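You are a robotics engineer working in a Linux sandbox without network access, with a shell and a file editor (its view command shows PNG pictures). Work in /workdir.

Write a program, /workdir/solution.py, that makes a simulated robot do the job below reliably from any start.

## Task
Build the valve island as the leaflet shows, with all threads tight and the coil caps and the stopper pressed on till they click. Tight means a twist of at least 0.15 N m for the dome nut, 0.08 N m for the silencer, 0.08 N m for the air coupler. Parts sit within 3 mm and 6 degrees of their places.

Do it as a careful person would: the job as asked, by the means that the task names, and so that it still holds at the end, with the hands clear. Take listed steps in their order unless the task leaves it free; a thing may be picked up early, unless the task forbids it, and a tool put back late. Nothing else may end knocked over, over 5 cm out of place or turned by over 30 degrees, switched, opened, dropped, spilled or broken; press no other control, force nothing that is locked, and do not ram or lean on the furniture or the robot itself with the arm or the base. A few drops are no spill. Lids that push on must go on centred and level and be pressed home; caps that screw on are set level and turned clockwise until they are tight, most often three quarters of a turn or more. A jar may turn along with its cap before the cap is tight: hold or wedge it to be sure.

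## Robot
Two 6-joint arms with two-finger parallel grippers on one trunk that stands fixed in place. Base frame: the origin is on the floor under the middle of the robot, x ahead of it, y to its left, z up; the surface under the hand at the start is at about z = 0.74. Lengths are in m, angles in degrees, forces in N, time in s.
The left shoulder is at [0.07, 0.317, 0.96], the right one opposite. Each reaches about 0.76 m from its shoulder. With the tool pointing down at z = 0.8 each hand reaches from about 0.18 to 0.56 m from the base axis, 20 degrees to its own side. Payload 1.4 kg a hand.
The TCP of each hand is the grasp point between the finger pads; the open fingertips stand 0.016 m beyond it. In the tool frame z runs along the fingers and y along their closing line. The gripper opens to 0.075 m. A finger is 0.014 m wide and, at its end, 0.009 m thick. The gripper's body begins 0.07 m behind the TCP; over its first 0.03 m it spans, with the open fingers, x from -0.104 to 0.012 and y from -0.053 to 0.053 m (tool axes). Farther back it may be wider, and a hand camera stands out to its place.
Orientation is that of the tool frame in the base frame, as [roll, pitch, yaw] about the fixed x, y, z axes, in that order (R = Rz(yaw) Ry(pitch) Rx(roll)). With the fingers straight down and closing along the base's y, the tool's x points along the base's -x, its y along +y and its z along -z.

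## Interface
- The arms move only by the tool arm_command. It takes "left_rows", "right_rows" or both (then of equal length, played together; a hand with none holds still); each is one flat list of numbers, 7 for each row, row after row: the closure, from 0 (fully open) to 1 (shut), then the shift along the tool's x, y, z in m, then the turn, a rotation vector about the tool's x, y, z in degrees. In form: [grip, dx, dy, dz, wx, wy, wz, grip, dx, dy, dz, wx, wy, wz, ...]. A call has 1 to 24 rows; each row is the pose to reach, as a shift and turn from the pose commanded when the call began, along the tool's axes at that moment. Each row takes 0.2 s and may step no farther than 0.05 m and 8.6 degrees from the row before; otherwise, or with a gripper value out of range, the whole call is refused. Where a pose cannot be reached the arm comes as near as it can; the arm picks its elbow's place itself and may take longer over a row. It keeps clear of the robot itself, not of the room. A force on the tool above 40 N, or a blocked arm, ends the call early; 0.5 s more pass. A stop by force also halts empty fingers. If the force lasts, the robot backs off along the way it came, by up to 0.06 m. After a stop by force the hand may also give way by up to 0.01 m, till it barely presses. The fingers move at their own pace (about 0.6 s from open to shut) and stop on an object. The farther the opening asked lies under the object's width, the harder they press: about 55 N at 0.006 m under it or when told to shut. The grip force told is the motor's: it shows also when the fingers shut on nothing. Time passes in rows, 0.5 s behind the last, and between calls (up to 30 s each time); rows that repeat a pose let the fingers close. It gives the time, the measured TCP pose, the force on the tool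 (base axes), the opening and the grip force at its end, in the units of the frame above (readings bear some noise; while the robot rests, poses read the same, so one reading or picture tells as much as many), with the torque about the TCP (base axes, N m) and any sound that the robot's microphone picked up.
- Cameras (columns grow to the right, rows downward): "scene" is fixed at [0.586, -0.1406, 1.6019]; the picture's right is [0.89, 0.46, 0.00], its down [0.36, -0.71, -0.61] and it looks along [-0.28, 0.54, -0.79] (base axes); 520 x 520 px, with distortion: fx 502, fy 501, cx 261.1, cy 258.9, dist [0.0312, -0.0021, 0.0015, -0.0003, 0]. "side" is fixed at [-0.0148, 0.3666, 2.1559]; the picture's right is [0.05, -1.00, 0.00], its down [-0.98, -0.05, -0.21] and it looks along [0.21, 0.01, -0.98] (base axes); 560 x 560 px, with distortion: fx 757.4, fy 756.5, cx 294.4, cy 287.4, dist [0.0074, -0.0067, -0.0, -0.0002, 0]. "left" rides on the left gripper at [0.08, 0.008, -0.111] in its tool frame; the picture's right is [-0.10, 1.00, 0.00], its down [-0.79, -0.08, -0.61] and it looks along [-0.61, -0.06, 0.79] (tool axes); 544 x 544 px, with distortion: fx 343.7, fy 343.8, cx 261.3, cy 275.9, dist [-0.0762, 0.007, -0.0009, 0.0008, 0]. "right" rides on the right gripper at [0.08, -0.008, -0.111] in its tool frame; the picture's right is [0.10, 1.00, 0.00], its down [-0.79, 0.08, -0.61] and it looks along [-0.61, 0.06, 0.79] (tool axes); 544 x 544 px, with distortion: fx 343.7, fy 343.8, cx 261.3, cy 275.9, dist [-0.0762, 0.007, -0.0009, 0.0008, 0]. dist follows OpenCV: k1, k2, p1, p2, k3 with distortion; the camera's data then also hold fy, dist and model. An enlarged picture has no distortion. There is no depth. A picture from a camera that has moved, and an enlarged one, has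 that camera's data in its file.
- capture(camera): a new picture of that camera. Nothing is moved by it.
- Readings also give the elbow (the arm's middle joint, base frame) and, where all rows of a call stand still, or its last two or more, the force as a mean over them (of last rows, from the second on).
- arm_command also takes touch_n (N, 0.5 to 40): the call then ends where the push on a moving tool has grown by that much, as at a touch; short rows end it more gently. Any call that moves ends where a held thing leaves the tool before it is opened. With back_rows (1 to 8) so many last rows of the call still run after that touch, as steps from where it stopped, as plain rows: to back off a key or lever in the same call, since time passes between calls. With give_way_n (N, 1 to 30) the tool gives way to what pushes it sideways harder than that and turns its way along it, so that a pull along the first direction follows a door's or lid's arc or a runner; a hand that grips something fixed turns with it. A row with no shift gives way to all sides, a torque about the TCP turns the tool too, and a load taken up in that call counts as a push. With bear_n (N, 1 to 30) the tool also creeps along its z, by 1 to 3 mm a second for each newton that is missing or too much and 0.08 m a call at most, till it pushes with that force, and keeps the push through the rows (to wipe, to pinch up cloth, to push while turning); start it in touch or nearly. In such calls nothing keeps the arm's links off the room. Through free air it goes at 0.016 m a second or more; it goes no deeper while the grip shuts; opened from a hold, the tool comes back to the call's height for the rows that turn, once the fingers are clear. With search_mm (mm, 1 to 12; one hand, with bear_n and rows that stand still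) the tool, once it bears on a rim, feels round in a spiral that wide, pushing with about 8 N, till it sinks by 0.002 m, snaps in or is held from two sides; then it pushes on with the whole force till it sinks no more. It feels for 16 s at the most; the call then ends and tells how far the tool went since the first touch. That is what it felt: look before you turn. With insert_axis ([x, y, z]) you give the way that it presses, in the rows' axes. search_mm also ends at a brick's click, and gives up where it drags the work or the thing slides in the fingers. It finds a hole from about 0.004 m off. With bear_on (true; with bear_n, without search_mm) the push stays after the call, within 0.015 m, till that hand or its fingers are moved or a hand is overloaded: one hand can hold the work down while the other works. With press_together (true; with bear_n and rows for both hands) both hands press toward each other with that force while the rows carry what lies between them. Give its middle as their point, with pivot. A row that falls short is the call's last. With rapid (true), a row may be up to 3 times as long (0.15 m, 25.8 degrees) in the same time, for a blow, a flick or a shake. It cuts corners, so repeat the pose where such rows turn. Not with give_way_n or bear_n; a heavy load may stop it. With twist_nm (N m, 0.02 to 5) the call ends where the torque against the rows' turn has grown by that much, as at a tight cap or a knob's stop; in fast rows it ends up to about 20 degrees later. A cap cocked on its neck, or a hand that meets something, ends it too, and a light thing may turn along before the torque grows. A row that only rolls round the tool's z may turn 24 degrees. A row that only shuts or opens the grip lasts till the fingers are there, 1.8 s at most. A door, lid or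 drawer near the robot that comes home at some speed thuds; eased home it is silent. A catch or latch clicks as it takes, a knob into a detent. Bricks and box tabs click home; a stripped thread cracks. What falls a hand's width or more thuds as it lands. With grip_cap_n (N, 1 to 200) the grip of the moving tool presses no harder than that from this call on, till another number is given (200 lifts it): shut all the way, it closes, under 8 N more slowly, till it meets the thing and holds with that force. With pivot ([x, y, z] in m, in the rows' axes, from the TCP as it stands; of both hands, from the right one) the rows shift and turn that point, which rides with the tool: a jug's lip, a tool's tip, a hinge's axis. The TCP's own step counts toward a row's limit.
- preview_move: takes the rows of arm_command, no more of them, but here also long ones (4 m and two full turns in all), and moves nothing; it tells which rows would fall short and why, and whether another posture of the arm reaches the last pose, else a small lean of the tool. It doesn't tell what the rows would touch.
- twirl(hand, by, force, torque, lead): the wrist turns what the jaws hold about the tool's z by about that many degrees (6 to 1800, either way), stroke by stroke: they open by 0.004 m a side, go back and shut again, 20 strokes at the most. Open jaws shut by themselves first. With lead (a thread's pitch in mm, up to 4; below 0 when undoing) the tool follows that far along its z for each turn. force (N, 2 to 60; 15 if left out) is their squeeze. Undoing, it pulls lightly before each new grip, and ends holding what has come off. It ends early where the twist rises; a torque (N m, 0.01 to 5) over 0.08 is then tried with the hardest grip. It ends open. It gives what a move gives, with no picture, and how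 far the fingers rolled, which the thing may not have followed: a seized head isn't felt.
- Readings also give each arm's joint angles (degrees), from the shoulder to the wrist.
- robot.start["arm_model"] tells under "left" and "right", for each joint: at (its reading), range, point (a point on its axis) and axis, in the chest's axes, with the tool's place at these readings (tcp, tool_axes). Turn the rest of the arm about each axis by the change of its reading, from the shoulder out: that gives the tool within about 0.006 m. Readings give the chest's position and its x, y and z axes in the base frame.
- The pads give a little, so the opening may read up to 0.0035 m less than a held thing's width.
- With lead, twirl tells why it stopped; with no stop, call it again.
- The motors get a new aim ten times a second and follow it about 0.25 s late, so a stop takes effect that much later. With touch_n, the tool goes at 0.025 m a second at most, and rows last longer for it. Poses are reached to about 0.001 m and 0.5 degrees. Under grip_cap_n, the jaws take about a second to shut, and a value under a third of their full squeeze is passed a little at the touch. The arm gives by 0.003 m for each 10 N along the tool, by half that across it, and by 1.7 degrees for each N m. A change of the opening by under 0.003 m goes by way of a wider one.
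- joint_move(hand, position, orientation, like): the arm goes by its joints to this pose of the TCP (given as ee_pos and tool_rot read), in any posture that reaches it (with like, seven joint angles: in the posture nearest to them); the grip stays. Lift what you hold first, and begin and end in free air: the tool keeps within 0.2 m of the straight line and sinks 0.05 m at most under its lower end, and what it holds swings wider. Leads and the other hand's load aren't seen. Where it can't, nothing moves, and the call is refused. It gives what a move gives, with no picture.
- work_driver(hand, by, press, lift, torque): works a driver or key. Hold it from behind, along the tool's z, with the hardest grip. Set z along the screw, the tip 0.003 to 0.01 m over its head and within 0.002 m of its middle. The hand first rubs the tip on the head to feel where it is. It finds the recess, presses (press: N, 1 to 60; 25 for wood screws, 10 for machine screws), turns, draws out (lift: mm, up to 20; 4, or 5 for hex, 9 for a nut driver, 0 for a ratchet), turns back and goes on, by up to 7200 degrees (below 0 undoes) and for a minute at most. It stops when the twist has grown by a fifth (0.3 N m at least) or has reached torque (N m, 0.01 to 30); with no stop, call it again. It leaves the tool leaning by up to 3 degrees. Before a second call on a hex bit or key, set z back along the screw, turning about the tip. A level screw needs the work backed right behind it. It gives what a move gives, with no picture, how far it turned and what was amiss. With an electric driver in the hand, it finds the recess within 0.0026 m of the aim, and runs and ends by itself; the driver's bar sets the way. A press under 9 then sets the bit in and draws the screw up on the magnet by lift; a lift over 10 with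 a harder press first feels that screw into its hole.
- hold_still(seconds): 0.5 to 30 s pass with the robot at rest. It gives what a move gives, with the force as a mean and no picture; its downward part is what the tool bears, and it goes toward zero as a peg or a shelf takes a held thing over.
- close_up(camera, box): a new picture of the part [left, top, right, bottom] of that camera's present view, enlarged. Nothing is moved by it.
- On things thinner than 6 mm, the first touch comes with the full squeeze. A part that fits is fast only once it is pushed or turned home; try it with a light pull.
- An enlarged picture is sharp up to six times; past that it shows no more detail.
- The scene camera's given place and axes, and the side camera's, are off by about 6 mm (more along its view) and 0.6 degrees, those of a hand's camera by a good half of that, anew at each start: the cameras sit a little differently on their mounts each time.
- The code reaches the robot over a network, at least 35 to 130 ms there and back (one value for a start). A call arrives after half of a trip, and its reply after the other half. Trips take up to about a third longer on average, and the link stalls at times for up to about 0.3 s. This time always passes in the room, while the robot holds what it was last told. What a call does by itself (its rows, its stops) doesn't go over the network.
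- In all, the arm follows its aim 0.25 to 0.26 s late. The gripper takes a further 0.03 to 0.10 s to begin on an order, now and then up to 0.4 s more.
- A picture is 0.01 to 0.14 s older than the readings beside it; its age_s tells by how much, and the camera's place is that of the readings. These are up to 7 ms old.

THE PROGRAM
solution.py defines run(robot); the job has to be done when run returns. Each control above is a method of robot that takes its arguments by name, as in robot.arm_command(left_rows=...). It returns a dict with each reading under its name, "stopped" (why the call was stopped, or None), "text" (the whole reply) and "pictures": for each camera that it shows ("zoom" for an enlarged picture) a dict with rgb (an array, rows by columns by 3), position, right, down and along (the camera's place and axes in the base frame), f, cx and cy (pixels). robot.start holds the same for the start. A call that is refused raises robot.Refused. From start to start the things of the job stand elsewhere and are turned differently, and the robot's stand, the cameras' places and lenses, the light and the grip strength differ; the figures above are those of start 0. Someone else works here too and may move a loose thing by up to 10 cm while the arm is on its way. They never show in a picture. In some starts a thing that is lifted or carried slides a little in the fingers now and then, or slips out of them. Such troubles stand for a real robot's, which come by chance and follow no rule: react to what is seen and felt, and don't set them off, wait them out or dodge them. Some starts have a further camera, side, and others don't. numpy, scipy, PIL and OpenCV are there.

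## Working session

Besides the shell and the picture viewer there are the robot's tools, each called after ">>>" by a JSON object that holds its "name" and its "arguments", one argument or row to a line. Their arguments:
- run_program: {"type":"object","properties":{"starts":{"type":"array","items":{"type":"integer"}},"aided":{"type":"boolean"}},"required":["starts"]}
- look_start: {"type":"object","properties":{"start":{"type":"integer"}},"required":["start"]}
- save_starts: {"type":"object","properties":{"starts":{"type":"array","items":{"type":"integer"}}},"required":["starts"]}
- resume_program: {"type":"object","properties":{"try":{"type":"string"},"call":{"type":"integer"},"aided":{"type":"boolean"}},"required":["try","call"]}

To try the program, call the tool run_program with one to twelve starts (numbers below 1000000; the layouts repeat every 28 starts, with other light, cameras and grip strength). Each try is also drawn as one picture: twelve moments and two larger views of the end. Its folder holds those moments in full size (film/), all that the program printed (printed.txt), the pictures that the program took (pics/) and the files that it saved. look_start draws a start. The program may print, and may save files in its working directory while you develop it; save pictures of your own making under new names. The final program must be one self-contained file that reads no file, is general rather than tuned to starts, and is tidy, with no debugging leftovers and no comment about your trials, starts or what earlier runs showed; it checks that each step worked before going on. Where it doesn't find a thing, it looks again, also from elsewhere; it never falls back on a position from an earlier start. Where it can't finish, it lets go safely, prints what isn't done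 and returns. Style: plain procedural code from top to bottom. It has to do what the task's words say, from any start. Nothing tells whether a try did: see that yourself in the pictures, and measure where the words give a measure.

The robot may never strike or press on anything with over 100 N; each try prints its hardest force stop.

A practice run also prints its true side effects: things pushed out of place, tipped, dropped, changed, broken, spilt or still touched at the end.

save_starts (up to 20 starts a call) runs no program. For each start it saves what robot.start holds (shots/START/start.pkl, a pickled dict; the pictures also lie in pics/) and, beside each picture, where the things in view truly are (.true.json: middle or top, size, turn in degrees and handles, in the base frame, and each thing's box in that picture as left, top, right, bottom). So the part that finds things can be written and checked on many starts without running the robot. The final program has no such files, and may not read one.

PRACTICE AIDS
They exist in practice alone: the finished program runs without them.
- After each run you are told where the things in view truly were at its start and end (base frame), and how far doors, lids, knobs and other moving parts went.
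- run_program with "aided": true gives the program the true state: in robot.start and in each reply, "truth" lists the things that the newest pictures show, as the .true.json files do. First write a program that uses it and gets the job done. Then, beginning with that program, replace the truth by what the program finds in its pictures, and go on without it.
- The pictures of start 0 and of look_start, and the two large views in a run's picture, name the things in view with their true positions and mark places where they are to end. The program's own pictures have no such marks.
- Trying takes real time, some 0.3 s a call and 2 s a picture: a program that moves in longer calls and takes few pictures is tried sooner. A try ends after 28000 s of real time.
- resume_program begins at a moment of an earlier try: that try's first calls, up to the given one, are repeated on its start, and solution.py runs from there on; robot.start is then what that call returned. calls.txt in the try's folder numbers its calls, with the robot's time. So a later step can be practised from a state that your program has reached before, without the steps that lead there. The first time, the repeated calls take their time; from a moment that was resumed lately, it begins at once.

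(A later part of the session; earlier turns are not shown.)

```bash
cd /workdir; cat src/j_grasps.py
```

```text
# ---------------------------------------------------------------- choosing grasps
#
# A part goes to its seat in one grasp where that suits both ends. Otherwise it is taken
# in any way that works, and set down upright on a free spot from which a good grasp is open.

TIP = 16 * MM
HOVER = 35 * MM
TIP_CORNERS = np.array([[x, y, TIP] for x in (-6 * MM, 6 * MM) for y in (-0.5, 0.5)])


def site(point, line, width, floor, force=30, cost=0.0):
    """Where a part is gripped: the point, the closing line's angle about z, the width, the tips' lowest height."""
    return Record(point=np.array(point) * MM, axis=turn(2, line * DEG)[:, 0], width=width * MM, floor=floor * MM, force=force, cost=cost)


SITES = {
    "gasket": [site((0, 0, 1.5), 90, 48, 0, 20), site((0, 0, 1.5), 0, 24, 0, 20, 1.0)],
    "valve": [site((0, 3, 21), 0, 22, 10)],
    "bar": [site((0, 0, 4), 90, 16, 1, 40)],
    "nut": [site((0, 0, 5.5), 90, 10, 3.5)],
    "coil": [site((0, 0, 18), 0, 22, 9)],
    "cap": [site((0, 0, 7), 0, 18, 2.5)],
    "silencer": [site((0, 0, 11), 90, 17, 9)],
    "coupler": [site((0, 0, 31), 0, 21.8, 20)],
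    "stopper": [site((0, 0, 21), 0, 15, 16)],
}
TILT_COST = {"gasket": 4, "valve": 1, "bar": 3, "nut": 6, "coil": 1, "cap": 2, "silencer": 6, "coupler": 6, "stopper": 2}


def grasp_at(place, side, tilt):
    """The tool's pose in the part's frame, with its y along one side of the closing line and tilted about that."""
    R = np.c_[np.cross(side * place.axis, UP), side * place.axis, UP] @ turn(1, -tilt) @ FINGERS_DOWN
    G = pose(R, place.point - R[:, 2] * (7 + 7 * abs(tilt)) * MM)
    return moved(G, UP * max(place.floor - apply(G, TIP_CORNERS)[:, 2].min(), 0))


GRASPS = {kind: [Record(site=place, tool=grasp_at(place, side, tilt), opening=place.width, cost=place.cost + TILT_COST[kind] * abs(tilt))
                 for place in places for side in (1, -1)[:1 + (MODELS[kind].symmetry == 1)] for tilt in np.array([-22, -12, 0, 12, 25, 35]) * DEG]
          for kind, places in SITES.items()}


def copies(repeats):
    """The turns about z under which a part stays the same."""
    return np.array([pose(turn(2, angle)) for angle in np.arange(repeats or 24) * 2 * np.pi / (repeats or 24)])


def backed_off(poses, distance):
    """Tool poses drawn back from a part: upward between the fingers, or along them where they point toward the platform."""
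    back, line = -poses[..., :3, 2], poses[..., :3, 1]
    upward = UP - line * line[..., 2:] * (abs(line[..., 2:]) > 0.15)
    near = (poses[..., 0, 3] < 0.21) & (abs(poses[..., 1, 3]) < 0.48) & (back[..., 0] > 0)
    poses = poses.copy()
    poses[..., :3, 3] += distance * np.where(near[..., None], back, upward / norm(upward)[..., None])
    return poses


def table_gaps(poses, balls):
    """The hand's room over the table at each pose; the fingertips may touch it."""
    return np.where(above_table(poses, balls * [1, 1, 1, 0]) > -3 * MM, above_table(poses, balls[balls[:, 2] < -0.015]) + 2 * MM, -1)


def pose_costs(cell, hand, poses, opening, columns):
    """How awkward each tool pose is, along with the way to it; infinite where it cannot be had."""
    balls = hand_balls(opening)
    q, above = joints_for(cell, hand, poses), joints_for(cell, hand, backed_off(poses, HOVER))
    room = np.minimum(room_in_joints(q), room_in_joints(above))
    good = np.flatnonzero((room > 0) & (q[:, 0] * SIDE[hand] > -80 * DEG))
    gaps = np.full(len(poses), -1.0)
    gaps[good] = table_gaps(poses[good], balls)
    good = np.flatnonzero(gaps > -1.5 * MM)
    gaps[good] = np.minimum(gaps[good], clearance(columns, poses[good], balls))
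    near = (gaps > -1.5 * MM) & (poses[:, 0, 3] < 0.36)
    gaps[near] = np.minimum(gaps[near], np.minimum(gap_to_itself(hand, q[near]), gap_to_itself(hand, above[near])) / 2)
    good = gaps > -1.5 * MM
    costs = np.full(len(poses), np.inf)
    costs[good] = (3 * np.exp(-gaps[good] / (3 * MM)) + 3 * np.exp(-room[good] / (8 * DEG)) + 0.15 * q[good, 5] ** 2
                   + 1.5 * np.exp((LOWEST[2] - q[good, 2]) / (14 * DEG)))
    return costs


def mixed_costs(cell, hand, tools, openings, columns):
    """The costs of tool poses whose openings differ along the first axis."""
    openings = np.round(np.asarray(openings) / (2 * MM)) * 2 * MM
    costs = np.empty(tools.shape[:-2])
    for opening in np.unique(openings):
        some = openings == opening
        costs[some] = pose_costs(cell, hand, tools[some].reshape(-1, 4, 4), opening, columns).reshape(costs[some].shape)
    return costs


def grasp_costs(cell, hand, kind, poses, margin, columns):
    """The cost of the hand's pose for each good grasp (rows) with the part at each pose (columns), and those poses."""
    tools = poses @ np.array([grasp.tool for grasp in GRASPS[kind]])[:, None]
    return mixed_costs(cell, hand, tools, [grasp.opening + 2 * margin for grasp in GRASPS[kind]], columns), tools


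def going_costs(cell, hand, tools):
    """What it costs to go and grip at some tool poses: more for a long way, and for those like one that failed."""
    costs = 0.3 * norm(joints_for(cell, hand, tools) - cell.arms[hand].q)
    for failed in cell.tried:
        costs += 2.5 * np.exp(-norm((tools - failed)[..., :3, 3]) / 0.04 - ((tools - failed)[..., :3, :3] ** 2).sum((-1, -2)) / 1.5)
    return costs


def seating_costs(cell, hand, seat, columns):
    """The cost of each good grasp at a seat, and the part's best pose there in the manifold's frame."""
    poses = seat.pose @ copies(ROUND if seat.kind in THREADED else MODELS[seat.kind].symmetry)
    costs = grasp_costs(cell, hand, seat.kind, manifold_pose(cell) @ poses, 2.5 * MM, columns)[0]
    if seat.kind in THREADED:
        costs = np.mean([np.roll(costs, k, 1) for k in range(5)], 0)
    return costs.min(1) + [grasp.cost for grasp in GRASPS[seat.kind]], poses[costs.argmin(1)]


def working_hands(cell):
    return [hand for hand, arm in cell.arms.items() if arm.calibrated]


def plan_direct(cell, thing, seat):
    """The best single grasp from a part's place to its seat."""
    columns, starts = obstacles(cell, [thing]), thing.pose @ copies(MODELS[thing.kind].symmetry)
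    plans = []
    for hand in working_hands(cell):
        costs, tools = grasp_costs(cell, hand, thing.kind, starts, 5 * MM, columns)
        back, goals = seating_costs(cell, hand, seat, columns)
        costs += going_costs(cell, hand, tools) + back[:, None]
        k, copy = np.unravel_index(costs.argmin(), costs.shape)
        plans.append(Record(cost=costs.min(), hand=hand, thing=thing, grasp=GRASPS[thing.kind][k], start=starts[copy], seat=goals[k]))
    return min(plans, key=lambda plan: plan.cost)


# ---------------------------------------------------------------- moving a part to a better place

SKIN_STEP = 2 * MM
RELAY_COST = 2.5
LYING_COST = 25


def skin_of(shape):
    """Points all over a part's outside; for each the closing line through it, and the part's width and middle along that."""
    counts = np.ceil(np.ptp(shape.corners, axis=0) / SKIN_STEP - 0.1)
    grid = np.stack(np.meshgrid(*[np.arange(n) - (n - 1) / 2 for n in counts]), -1).reshape(-1, 3) * SKIN_STEP + shape.middle
    points, axes = [], []
    for solid in shape.solids:
        heights = grid @ solid.normals.T - solid.offsets
        k, face = np.nonzero((heights > -SKIN_STEP) & (heights.max(1, keepdims=True) <= 0))
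        normals = solid.normals[face]
        on_face = grid[k] - normals * heights[k, face][:, None]
        bare = np.all([((on_face + 0.3 * MM * normals) @ s.normals.T - s.offsets).max(1) > 0 for s in shape.solids], 0)
        bare &= (on_face @ solid.normals.T - solid.offsets).max(1) < 0.01 * MM
        points += list(on_face[bare])
        axes += [n if abs(n[2]) > 0.99 else n * [1, 1, 0] / norm(n[:2]) for n in normals[bare]]
    points, axes = np.array(points), np.array(axes)
    spans = [((points - p) @ axis)[norm(np.cross(points - p, axis)) < 2.5 * MM] for p, axis in zip(points, axes)]
    low, high = np.array([[span.min(), span.max()] for span in spans]).T
    return Record(points=points, axes=axes, widths=high - low, middles=points + axes * (low + high)[:, None] / 2, centre=points.mean(0))


SKINS = {kind: skin_of(MODELS[kind]) for kind in SITES}


def releases_of(kind):
    """The attitudes in which a part may be let go, those in which it then settles, and what each costs."""
    shape, centre = MODELS[kind], SKINS[kind].centre
    foot = shape.corners[shape.corners[:, 2] < 0.5 * MM] - centre
    ways = [(np.eye(4), np.eye(4), 0.0)]
    for way, share in itertools.product(copies(12)[:, :3, 0], (0.4, 0.7, 1)):
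        edge = (foot @ way).max()
        lean = share * min(0.7 * np.arctan2(edge, centre[2]), np.arcsin(min(8 * MM / edge, 1)))
        ways.append((resting(shape, UP * np.cos(lean) - way * np.sin(lean)), np.eye(4), 4 * share ** 2))
    for copy, up in itertools.product(copies(shape.symmetry or 12), shape.lying):
        rest = resting(shape, copy[:3, :3] @ up)
        ways.append((rest, rest, LYING_COST * (1 - rest[2, 2])))
    return Record(poses=np.array([way[0] for way in ways]), rests=np.array([way[1] for way in ways]), costs=np.array([way[2] for way in ways]))


RELEASES = {kind: releases_of(kind) for kind in SITES}


def release_costs(kind, tools, opening):
    """The cost of each way to let go (columns) of a part that is held with some tool poses in its frame (rows)."""
    poses = (pose(p=TABLE * UP) @ RELEASES[kind].poses @ tools[:, None]).reshape(-1, 4, 4)
    gaps = np.full(len(poses), -1.0)
    steep = poses[:, 2, 2] < -0.35
    gaps[steep] = table_gaps(poses[steep], hand_balls(opening + 8 * MM))
    costs = np.where(gaps > 0, 3 * np.exp(-abs(gaps) / (4 * MM)) + 2 * (1 + poses[:, 2, 2]), np.inf)
    return costs.reshape(len(tools), -1) + RELEASES[kind].costs


def strew_grasps(random, thing, count):
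    """Random tool poses round a part that keep the fingertips over its support; some stand askew to the faces they grip."""
    skin, T = SKINS[thing.kind], thing.pose
    k = random.choice(np.flatnonzero((abs(skin.axes @ T[2, :3]) < 0.6) & (abs(skin.widths - 0.029) < 0.023)), count)
    R = Rotation.from_euler("ZYX", random.uniform([-180, -68, -45], [180, 48, 45], (count, 3)), degrees=True).as_matrix() @ FINGERS_DOWN
    axes = skin.axes[k] @ T[:3, :3].T
    turning = np.cross(R[:, :, 1], axes * np.sign((axes * R[:, :, 1]).sum(1))[:, None])
    turning /= np.sinc(np.arcsin(np.minimum(norm(turning), 1)) / np.pi)[:, None]
    askew = np.minimum(np.clip(random.uniform(-25, 50, count), 0, 42) * DEG, norm(turning))
    rest = turning * (askew / norm(turning))[:, None]
    openings = skin.widths[k] + askew * random.uniform(8 * MM, 26 * MM, count)
    tools, squared = np.tile(np.eye(4), (2, count, 1, 1))
    tools[:, :3, :3] = Rotation.from_rotvec(turning - rest).as_matrix() @ R
    squared[:, :3, :3] = Rotation.from_rotvec(turning).as_matrix() @ R
    middles = apply(T, skin.middles[k])
    tools[:, :3, 3] = middles - (tools[:, :3, :3] @ random.uniform([-3 * MM, 0, 5 * MM], [3 * MM, 0, 14 * MM], (count, 3))[..., None])[..., 0]
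    floors = (tools[:, 2, 3] + TIP * tools[:, 2, 2] - 6 * MM * abs(tools[:, 2, 0]) - (openings / 2 + 6 * MM) * abs(tools[:, 2, 1])
              - apply(T, MODELS[thing.kind].corners)[:, 2].min())
    tools[:, :3, 3] += (backed_off(tools, 1.0) - tools)[:, :3, 3] * (np.maximum(-floors, 0) / np.sqrt(1 - tools[:, 2, 1] ** 2))[:, None]
    squared[:, :3, 3] = middles + Rotation.from_rotvec(rest).apply(tools[:, :3, 3] - middles)
    return Record(k=k, tools=tools, squared=squared, askew=askew, openings=openings, floors=floors)


def between_fingers(points, tools, margin):
    """For each tool pose, where points lie along its closing line; zero for those beside the fingers."""
    x, y, z = ((points - tools[:, None, :3, 3]) @ tools[:, :3, :3]).T
    heel = np.interp(z, [-44 * MM, 0, TIP], [-95 * MM, -14 * MM, -6 * MM])
    return (y * ((z < TIP - 0.3 * MM + margin) & (x < 6 * MM + margin) & (x > heel - margin))).T


def rough_grasps(cell, hand, thing, count, columns):
    """The best few of many random grasps that bite well and let the part be set down."""
    skin, many = SKINS[thing.kind], strew_grasps(cell.random, thing, count)
    points, widths, own = apply(thing.pose, skin.points), skin.widths[many.k], inverse(thing.pose)
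    lever = norm(np.cross(skin.middles - skin.centre, skin.axes))[many.k]
    costs = (mixed_costs(cell, hand, many.tools, many.openings + 8 * MM, columns) + going_costs(cell, hand, many.tools)
             + 11 * many.askew + 1.5 * (1 + many.tools[:, 2, 2]) + lever / 0.025)
    order, grasps = np.argsort(costs)[:min(np.isfinite(costs).sum(), 1200)], []
    for some in [order[first:first + 100] for first in range(0, len(order), 100)]:
        held, half = between_fingers(points, many.squared[some], 0), widths[some, None] / 2
        area = np.minimum((held > half - MM).sum(1), (held < MM - half).sum(1)) * SKIN_STEP ** 2
        passed = np.max([abs(between_fingers(points, backed_off(many.tools[some], d), 2 * MM)).max(1) for d in (0, 9 * MM)], 0)
        area *= 4 if thing.kind == "gasket" else 1
        good = (area > 10 * MM ** 2) & (abs(held) < half + 1.2 * MM).all(1) & (passed < many.openings[some] / 2 + 1.5 * MM)
        for k, bite in zip(some[good], area[good]):
            place = Record(point=skin.middles[many.k[k]], axis=skin.axes[many.k[k]], width=widths[k],
                           floor=many.floors[k] * (many.floors[k] > MM), force=20 if thing.kind == "gasket" else 50)
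            grasp = Record(site=place, tool=own @ many.tools[k], squared=own @ many.squared[k], opening=many.openings[k],
                           cost=costs[k] + 70 * MM ** 2 / bite)
            grasp.promise = grasp.cost + release_costs(thing.kind, grasp.squared[None], place.width).min()
            grasps.append(grasp)
    return sorted((grasp for grasp in grasps if grasp.promise < np.inf), key=lambda grasp: grasp.promise)[:6]


def free_spots(cell, columns):
    """Poses at a few places amid the things on the table, well apart, with room round them and within easy reach."""
    places = table_places(cell.bench, (-0.42, 0.42), (-0.08, 0.24), 0.015)
    reach = np.array([norm((places - shoulder(hand))[:, :2]) for hand in working_hands(cell)])
    merits = np.minimum(gap_to(columns, places + [0, 0, 2 * MM]), 0.08) - 0.25 * abs(reach - 0.38).min(0)
    merits += 0.015 * (reach.max(0) < 0.5) - (places[:, 0] < 0.25) + 0.005 * cell.random.random(len(places))
    inside = (places[:, :2] @ cell.ground[:, :2].T + cell.ground[:, 2]).max(1) < -0.035
    spots = []
    for place in places[inside][np.argsort(-merits[inside])[:500]]:
        if len(spots) < 9 and all(norm(place - spot) > 0.07 for spot in spots):
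            spots.append(place)
    return np.array([pose(p=spot) @ copies(12) for spot in spots])


def body_balls(kind):
    """Points all over a part's outline, as balls without size."""
    solids = MODELS[kind].solids
    points = [np.linspace(a, b, int(norm(b - a) / (8 * MM)) + 2)[1:] for s in solids for ring in (s.a, s.b)
              for a, b in zip(ring[::1 + len(ring) // 8], np.roll(ring[::1 + len(ring) // 8], 1, 0))]
    return np.c_[np.vstack(points), np.zeros(sum(map(len, points)))]


def onward_costs(cell, seat, spots, columns):
    """What it will cost to bring a part to a seat from each of some upright poses."""
    costs = np.min([(grasp_costs(cell, hand, seat.kind, spots.reshape(-1, 4, 4), 5 * MM, columns)[0]
                     + seating_costs(cell, hand, seat, columns)[0][:, None]).min(0) for hand in working_hands(cell)], 0)
    repeats = MODELS[seat.kind].symmetry or 12
    return np.minimum(np.tile(costs.reshape(len(spots), repeats, -1).min(1), repeats).ravel(), 20)


def plan_release(cell, hand, thing, tool, width, spots, onward, columns):
    """Where to let go of a part that is held with a tool pose in its frame; one that has to lie is laid with its top toward the arm."""
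    spots, ways = spots.reshape(-1, 4, 4), RELEASES[thing.kind]
    first = release_costs(thing.kind, tool[None], width)[0]
    best = Record(cost=np.inf)
    for k in np.argsort(first)[:12]:
        if first[k] + onward.min() + 2 < best.cost:
            poses, rests = spots @ ways.poses[k], spots @ ways.rests[k]
            inward = (shoulder(hand) - rests[:, :3, 3]) * [1, 1, 0]
            gaps = clearance(columns, rests, body_balls(thing.kind))
            costs = (first[k] + pose_costs(cell, hand, poses @ tool, width + 8 * MM, columns) + 2 * norm((poses - thing.pose)[:, :3, 3])
                     + np.where(gaps > 8 * MM, 3 * np.exp(-abs(gaps) / (8 * MM)), np.inf)
                     + np.where(rests[:, 2, 2] > 0.9, onward, onward.min() + 4 - 4 * (rests[:, :3, 2] * inward).sum(1) / norm(inward)))
            if costs.min() < best.cost:
                best = Record(cost=costs.min(), pose=poses[costs.argmin()], rest=rests[costs.argmin()])
    return best


def plan_relay(cell, thing, seat):
    """The best grasp with which to set a part down on a spot from which it can go to its seat."""
    columns = obstacles(cell, [thing])
    spots = free_spots(cell, columns)
    onward = onward_costs(cell, seat, spots, columns)
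    best = Record(cost=np.inf)
    for count in (2000, 12000, 60000):
        for hand in working_hands(cell):
            for grasp in rough_grasps(cell, hand, thing, count, columns):
                if RELAY_COST + grasp.promise + onward.min() < best.cost:
                    cost = RELAY_COST + grasp.cost + plan_release(cell, hand, thing, grasp.squared, grasp.site.width, spots, onward, columns).cost
                    best = min(best, Record(cost=cost, hand=hand, thing=thing, grasp=grasp, start=thing.pose, seat=None), key=lambda plan: plan.cost)
        if best.cost < onward.min() + np.log(count) + 2:
            break
    return best


def plan_move(cell, things, seat):
    """The cheapest next move that brings one of some like parts to a seat or nearer to it, or None."""
    best = min((plan_direct(cell, thing, seat) for thing in things), key=lambda plan: plan.cost)
    for thing in things:
        if best.cost > (RELAY_COST + 4 if best.seat is not None else 14):
            best = min(best, plan_relay(cell, thing, seat), key=lambda plan: plan.cost)
    return best if best.cost < np.inf else None
```

```bash
cd /workdir; cat src/i_routes.py
```

```text
# ---------------------------------------------------------------- keeping clear of things

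FIXED_COLUMNS = np.array([[0.0415, 0, 1, 0, 0.1265, 0.434, 0, 0.868, 0.795], [-0.04, 0, 1, 0, 0, 0, 0.05, 2.5, 0]])
FOLDED = np.array([0, -5, 102, 72, 0, 0]) * DEG
PARKED = 95 * DEG


def hand_balls(opening):
    """Balls (x, y, z, radius) in the tool frame that hold the fingers, the gripper's body, the camera and the wrist."""
    balls = []
    for z in (16, 12.5, 9, 5, 1, -3, -8, -13, -19, -26, -34, -44, -58):
        heel, thick = np.interp(z, [-44, 16], [-95, -7]), np.interp(z, [-44, -2, 16], [21, 9, 5])
        balls += [(x, side * (opening / 2 / MM + y), z, 0.05 * (16 - z))
                  for x in np.linspace(heel, 7, 4) for y in (0.2 * thick, thick) for side in (-1, 1)]
    balls += [(x, y, -76, 12) for x in np.linspace(-98, 6, 6) for y in np.linspace(-47, 47, 6)]
    balls += [(x, y, -130, 21) for x in (72, 88) for y in (-10, 10)] + [(x, 0, -150, 16) for x in (20, 45)]
    balls += [(-44, 0, z, 52) for z in (-125, -170, -215)]
    return np.array(balls) * MM


def arm_balls(hand, q):
    """Middles and radii of coarse balls that hold a whole arm."""
    T, _, (base, lift, elbow, wrist, _, _) = linkage(hand, q)
    k = np.linspace(0, 1, 7)[:, None]
    hand_points = apply(T, np.array([[-44, 0, -170], [-44, 0, -120], [-44, 25, -70], [-44, -25, -70], [-15, 25, -20], [-15, -25, -20], [70, 0, -135]]) * MM)
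    return (np.vstack([base - 0.06 * UP, lift + (elbow - lift) * k, elbow + (wrist - elbow) * k, hand_points]),
            np.r_[np.full(15, 0.055), 0.06, 0.06, 0.065, 0.065, 0.04, 0.04, 0.035])


def obstacles(cell, without=()):
    return np.vstack([FIXED_COLUMNS] + [columns_of(t) for t in cell.things if all(t is not other for other in without)])


def clearance(columns, poses, balls):
    """The narrowest gap between the balls and the columns at each tool pose; gaps over 3 cm are not told apart."""
    gaps = np.full(len(poses), 0.03)
    for first in range(0, len(poses), 64):
        some = poses[first:first + 64]
        points = (balls[:, :3] @ some[:, :3, :3].transpose(0, 2, 1) + some[:, None, :3, 3]).astype(np.float32)
        low = points[..., 2] - balls[:, 3]
        x, y = points[..., 0], points[..., 1]
        for column in columns:
            reach = norm(column[4:6]) + column[6] + 0.03 + balls[:, 3]
            i, j = np.nonzero((low < column[7] + 0.03) & (abs(x - column[0]) < reach) & (abs(y - column[1]) < reach))
            if len(i):
                np.minimum.at(gaps, first + i, gap_to(column[None], points[i, j]) - balls[j, 3])
    return gaps


def above_table(poses, balls):
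    return (poses[:, 2, :3] @ balls[:, :3].T - balls[:, 3]).min(1) + poses[:, 2, 3] - TABLE


def room_in_joints(q):
    """How far postures are from the nearest joint limit."""
    return np.minimum(q - LOWEST, HIGHEST - q).min(-1)


def gap_to_itself(hand, postures):
    """How much more room the hand has, at each posture, from the platform, the shoulder and the upper arm than the robot insists on."""
    balls = hand_balls(0.04)
    balls = balls[balls[:, 0] < 0.06]
    gaps = np.ones(len(postures))
    for k, q in enumerate(postures):
        T, _, (base, lift, elbow, *_) = linkage(hand, q)
        if min(T[0, 3], T[0, 3] - 0.2 * T[0, 2]) < 0.33:
            points, own = apply(T, balls[:, :3]), np.vstack([np.linspace(base - 0.1 * UP, base, 4), np.linspace(lift, elbow, 8)])
            to_arm = (norm(points[:, None] - own) - np.repeat([0.085, 0.073], [4, 8])).min(1)
            gaps[k] = (np.minimum(gap_to(FIXED_COLUMNS, points) - 2 * MM, to_arm) - balls[:, 3]).min()
    return gaps


def gaps_along(cell, hand, postures, columns):
    """The narrowest gap of the hand, its load and the forearm at each of some postures."""
    arm = cell.arms[hand]
    balls = np.vstack([hand_balls(max(arm.width, arm.opening)), np.c_[arm.load, np.zeros(len(arm.load))]])
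    poses = np.array([tool_pose(cell, hand, q=q) for q in postures])
    gaps = np.minimum(clearance(columns, poses, balls), above_table(poses, balls))
    forearms = np.array([arm_balls(hand, q)[0][8:15] for q in postures])
    gaps = np.minimum(gaps, gap_to(columns[columns[:, 7] > 0.85], forearms).min(1) - 0.055)
    return np.minimum(gaps, 3 * gap_to_itself(hand, postures))


def raised(cell, hand, q, height):
    """The posture with the tool lifted to a height, and drawn in as far as that needs."""
    T = tool_pose(cell, hand, q=q)
    inward = (shoulder(hand) - T[:3, 3]) * [1, 1, 0]
    trials = joints_for(cell, hand, np.array([moved(T, UP * max(height - T[2, 3], 0) + inward * k) for k in np.arange(0, 0.4, 0.02)]))
    good = np.flatnonzero((room_in_joints(trials) > 0) & (trials[:, 2] > STRETCHED + 5 * DEG))
    return trials[good[0]] if len(good) else q


def route(cell, hand, goal, without=()):
    """Joint readings, row by row, on a short way to a posture that keeps clear of things."""
    arm, columns = cell.arms[hand], obstacles(cell, without)
    wanted = 0.022 if arm.calibrated else 0.03
    ends = gaps_along(cell, hand, [arm.q, goal], columns) - 3 * MM
    lifts = [[raised(cell, hand, q, height) for q in (arm.q, goal)] for height in (0.83, 0.87, 0.92, 0.98)]
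    folded = [FOLDED + q * [1, 0, 0, 0, 0, 1] for q in (arm.q, goal)]
    choices = [[], *lifts[:3], [lifts[1][0], (folded[0] + folded[1]) / 2, lifts[1][1]], lifts[3],
               [lifts[2][0], *folded, lifts[2][1]], [lifts[3][0], *folded, lifts[3][1]]]
    best, widest = None, -np.inf
    for stops in choices:
        stops = [arm.q, *stops, goal]
        rows = [q for a, b in zip(stops, stops[1:]) if norm(b - a) > 0.1 * DEG for q in swing(hand, a, b)] or [goal]
        fine = np.array([a + (b - a) * k for a, b in zip([arm.q] + rows, rows) for k in (0.5, 1)])
        places = np.array([forward(hand, q)[:3, 3] for q in [arm.q, *fine]])
        leeway = np.minimum(ends[0] + 0.3 * norm((places[1:] - places[0])[:, :2]), ends[1] + 0.3 * norm((places[1:] - places[-1])[:, :2]))
        margin = (gaps_along(cell, hand, fine, columns) - np.minimum(leeway, wanted)).min()
        if margin > widest:
            best, widest = rows, margin
        if margin >= -1e-6:
            break
    return best


def park(cell, hand):
    """Folds an arm away to its own side."""
    goal = FOLDED + [SIDE[hand] * PARKED, 0, 0, 0, 0, 0]
    if abs(cell.arms[hand].q - goal).max() > 8 * DEG:
        drive(cell, hand, [row(q) for q in route(cell, hand, goal)])


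def travel(cell, hand, goal, opening=None, without=(), ending=()):
    """Takes an arm to a posture and on through some more, after moving the other arm out of the way.

    Before it stretches out, the arm stops once, so that its aim is known well enough not to overreach.
    """
    park(cell, "left" if hand == "right" else "right")
    postures = route(cell, hand, goal, without)
    stop = max((k for k, q in enumerate(postures) if q[2] > STRETCHED + 5 * DEG), default=0)
    if stop and goal[2] < STRETCHED - 5 * DEG:
        drive(cell, hand, [row(q, opening) for q in postures[:stop + 1] + [postures[stop]]])
        postures = postures[stop + 1:]
    *postures, before, last = [cell.arms[hand].q, *postures]
    postures = [*postures, before, *[before + (last - before) * k for k in (0.55, 0.85, 1)], *ending][1:]
    return drive(cell, hand, [row(q, opening) for q in postures + postures[-1:]])


def viewpoints(cell, hand, target, distances, count, random):
    """Safe postures from which a hand's camera sees a point above its fingers, each with the direction of the view."""
    arm = cell.arms[hand]
    heading = np.arctan2(*(target - shoulder(hand))[1::-1])
    to_tool = inverse(camera_in_tool(cell, hand))
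    poses = []
    for _ in range(count):
        R = turn(2, heading + random.uniform(-1.9, 1.9)) @ turn(1, random.uniform(-0.6, 0.5)) @ turn(0, random.uniform(-0.4, 0.4)) @ FINGERS_DOWN
        ray = np.array([random.uniform(-0.15, 0.15), random.uniform(-0.36, -0.2), 1])
        sight = apply(inverse(to_tool), ray / norm(ray) * random.uniform(*distances))
        poses.append(pose(R, target - R @ sight))
    poses = np.array(poses)
    q = joints_for(cell, hand, poses)
    rays = target - (poses @ inverse(to_tool))[:, :3, 3]
    rays /= norm(rays)[:, None]
    balls = hand_balls(FULL_OPENING) + [0, 0, 0, 0 if arm.calibrated else 0.03]
    good = (room_in_joints(q) > 8 * DEG) & (rays[:, 2] < -0.62) & (above_table(poses, balls) > 0.04)
    good[good] = clearance(obstacles(cell), poses[good], balls) > 0.025
    good &= (q[:, 1] > -15 * DEG) & (q[:, 0] * SIDE[hand] > -70 * DEG) & (q[:, 2] > STRETCHED - 5 * DEG)
    good[good] = gap_to_itself(hand, q[good]) > 0.01
    return q[good], rays[good]


# ---------------------------------------------------------------- getting to know the place

def calibrate(cell, hand):
    """Looks at the manifold from several postures and at the fingertips, till the arm's errors are known."""
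    arm, random = cell.arms[hand], np.random.default_rng(1)
    visited, found = [], 0
    for attempt in range(9):
        target = apply(manifold_pose(cell), np.array([0, 0, PLATE * MM]))
        q, rays = viewpoints(cell, hand, target, (0.2, 0.32) if found else (0.3, 0.36), 1500, random)
        if not len(q):
            continue
        if found:
            novelty = np.min([norm((q - other) * [1.5, 1, 1, 1, 1, 0.5]) for other in visited], 0)
            goal = q[(novelty - 0.15 * norm(q - arm.q)).argmax()]
        else:
            goal = q[(rays[:, 2] + 0.2 * norm(q[:, 4:]) + 0.3 * attempt * random.random(len(q))).argmin()]
        travel(cell, hand, goal, 0.075 if attempt % 2 else 0.06)
        visited.append(goal)
        if attempt < 3:
            measure_fingers(cell, hand)
        found += measure_manifold(cell, shoot(cell, hand)) is not None
        arm.calibrated = found >= 3
        if found == 6:
            return True
    return arm.calibrated


def spot_manifold(cell):
    """Seeks the manifold with the scene camera, then with the hands' cameras; gives the scene's view and its pose in that."""
    for attempt, y in enumerate((0.1, -0.15, 0.35) * 2):
        cell.bench = pose(turn(2, -np.pi / 2), [0.55, y, TABLE])
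        if attempt < 3:
            view = scene = scene_view(cell, table_places(pose(p=TABLE * UP), (0.12, 0.9), (-0.75, 0.9)))
        else:
            view = look_at(cell, np.array([0.42, y, TABLE]), (0.42, 0.5))
        work = view and find_manifold(view, cell.work, np.array([0.4, 0.1, TABLE]), 0.42, (3 if view.hand else 0.5) * DEG)
        if work:
            set_manifold(cell, work.pose, (25 if view.hand else 7) * MM)
            cell.things, seen = [work], inverse(scene.pose) @ work.pose
            refresh(cell)
            return scene, None if view.hand else seen
    raise RuntimeError("the manifold is not to be found")


def get_bearings(cell):
    """Finds the manifold and the leaflet, and calibrates both arms and the scene camera."""
    for hand in SIDE:
        park(cell, hand)
    view, seen = spot_manifold(cell)

    def place_bench():
        work = cell.things[0]
        if seen is not None:
            view.pose = cell.lenses["scene"].pose = work.pose @ inverse(seen)
        cell.bench = bench_of(work.pose)
        view.table = bench_colour(cell, view)
        cell.things = [work, find_leaflet(view, [work])]

    place_bench()
    for hand in sorted(SIDE, key=lambda hand: SIDE[hand] * cell.bench[1, 3]):
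        calibrate(cell, hand)
    if not working_hands(cell):
        raise RuntimeError("neither hand's camera finds the manifold")
    learn(cell, lambda x, now=cell.x[MANIFOLD].copy(): x[MANIFOLD] - now, np.eye(3) / (0.05 * MM) ** 2)
    place_bench()


def shortfall(cell, kind):
    """How many things of a kind are yet to be found."""
    return WANTED.get(kind, 1) - sum(thing.kind == kind for thing in cell.things)


def take_stock(cell, view):
    """Drops the loose things that a view should show and does not, or that were in doubt, and adds those that it shows anew.

    A clear find is added even to a full count while one of its kind is out of sight, for that one may have been moved.
    """
    unseen = []
    for thing in [t for t in cell.things if t.seat is None and t.kind != "leaflet"]:
        rating = rate(view, thing, others_than(cell, thing), 4 * MM)[0] if in_front(view, thing) else None
        if rating is None or rating.seen <= 0.55:
            unseen.append(thing.kind)
        elif thing.edges < 0.48 or not convincing(rating, thing.edges) if thing.kind in WANTED else rating.fit < 0.45:
            cell.things = others_than(cell, thing)
    for thing in discover(view, cell.things, cell.bench):
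        if shortfall(cell, thing.kind) > 0 or thing.kind in unseen and thing.edges > 0.6 and thing.rating.seen > 0.8:
            cell.things.append(thing)


def survey(cell):
    """Folds both arms away and finds the loose things anew with the scene camera; gives its view."""
    for hand in SIDE:
        park(cell, hand)
    view = scene_view(cell, table_places(cell.bench, (-0.62, 0.62), (-0.2, 0.42)))
    take_stock(cell, view)
    return view


def in_plain_view(cell, view, places):
    """Whether a view would show a small part at each of some places on the table."""
    pixels = pixels_of(view, places + 8 * MM * UP)
    covered = sample((paint_things(view, cell.things) | view.hidden).astype(np.float32), pixels[None])[0] > 0
    near = norm(places - view.pose[:3, 3]) < view.f[0] / 850
    return in_sight(view, pixels, 20) & ~covered & near & ((places - view.pose[:3, 3]) @ view.pose[:3, 2] > 0)


def look_at(cell, target, distances):
    """Takes a hand to where its camera looks steeply down on a point, and gives its picture, or None."""
    for hand in [cell.holder] if cell.holder else sorted(working_hands(cell) or SIDE, key=lambda hand: norm(target - shoulder(hand))):
        q, rays = viewpoints(cell, hand, target, distances, 600, cell.random)
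        if len(q):
            best = (rays[:, 2] + 0.1 * norm(q - cell.arms[hand].q) + 0.15 * cell.random.random(len(q))).argmin()
            travel(cell, hand, q[best], None if cell.holder else FULL_OPENING)
            return shoot(cell, hand)
    return None


def regain_manifold(cell):
    """Seeks the manifold round the place where it was lost, with the hands' cameras and the scene's in turn."""
    last = manifold_pose(cell)
    for attempt in range(6):
        if attempt % 3 == 2:
            view = scene_view(cell, table_places(last, (-0.26, 0.26), (-0.18, 0.18)))
        else:
            view = look_at(cell, last[:3, 3], (0.3, 0.4))
        work = view and find_manifold(view, cell.work, last[:3, 3], 0.14, 0.5 * DEG)
        if work:
            set_manifold(cell, work.pose, 6 * MM)
            refresh(cell)
            if not view.hand or measure_manifold(cell, view):
                return
    loosen_manifold(cell, 12 * MM)
    raise RuntimeError("the manifold is not to be found")


def hints(cell, view):
    """Places where a view shows the colours of missing things that it could not make out, and those of doubtful things."""
    codes = colour_codes(cv2.blur(view.rgb, (3, 3)), view.table)
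    stuffs = {stuff for kind in itertools.chain(*SEARCH_ORDER) if shortfall(cell, kind) > 0 for stuff in MODELS[kind].sign}
    places = [on_level(view, pixel, TABLE + 0.01)[0] for stuff in sorted(stuffs) for pixel in blobs(view, codes, stuff, cell.things, cell.bench)]
    doubted = [t for t in cell.things if t.kind in WANTED and t.seat is None and t.edges < 0.55]
    return places + [middle_of(thing) for thing in filter(None, doubted + [cell.handled])]


def search(cell, view, enough, looks):
    """Looks over the table with the hands' cameras, first where a scene view is blind or in doubt, till enough() holds."""
    places = table_places(cell.bench, (-0.54, 0.54), (-0.14, 0.32))
    x, y, _ = apply(inverse(cell.bench), places).T
    need = np.exp(-np.maximum(abs(x) - 0.36, 0) / 0.08 - np.maximum(abs(y - 0.08) - 0.15, 0) / 0.06)
    need *= np.where(in_plain_view(cell, view, places) | (gap_to(obstacles(cell)[1:], places) < 0), 1, 4)
    need += np.max([np.zeros(len(places))] + [14 * np.exp(-norm((places - hint)[:, :2]) / 0.04) for hint in hints(cell, view)], 0)
    near = norm(places[:, None] - places) < 0.09
    for attempt in range(looks):
        if enough():
            return
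        k = (near @ need).argmax()
        view = look_at(cell, places[k], (0.22, 0.3))
        need[near[k]] *= 0.4
        if view is not None:
            take_stock(cell, view)
            need[in_plain_view(cell, view, places)] *= 0.25


def take_inventory(cell):
    """Finds all things; the table is sure to reach as far as they are spread."""
    search(cell, survey(cell), lambda: all(shortfall(cell, kind) <= 0 for kind in itertools.chain(*SEARCH_ORDER)), 8)
    corners = [apply(t.pose, MODELS[t.kind].corners)[:, :2] for t in cell.things if t.kind not in ("leaflet", "driver")]
    cell.ground = ConvexHull(np.vstack(corners)).equations


def new_cell(robot):
    start = robot.start
    lenses = {name: view_of(start["pictures"][name]) for name in ("scene", "left", "right")}
    for lens in lenses.values():
        lens.tables = []
    size = PART.stop
    cell = Record(robot=robot, arms={hand: new_arm(hand, start) for hand in SIDE}, lenses=lenses, clock=0.0, sounds="",
                  things=[], work=MODELS["manifold"], tried=[], handled=None, random=np.random.default_rng(0),
                  x=np.zeros(size), P=np.zeros((size, size)), manifold_start=np.eye(4), part_start=np.eye(4), holder=None)
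    for where in ARM_STATE.values():
        cell.x[where], cell.P[where, where] = ARM_USUAL, np.diag(ARM_DOUBT) ** 2
    return cell
```

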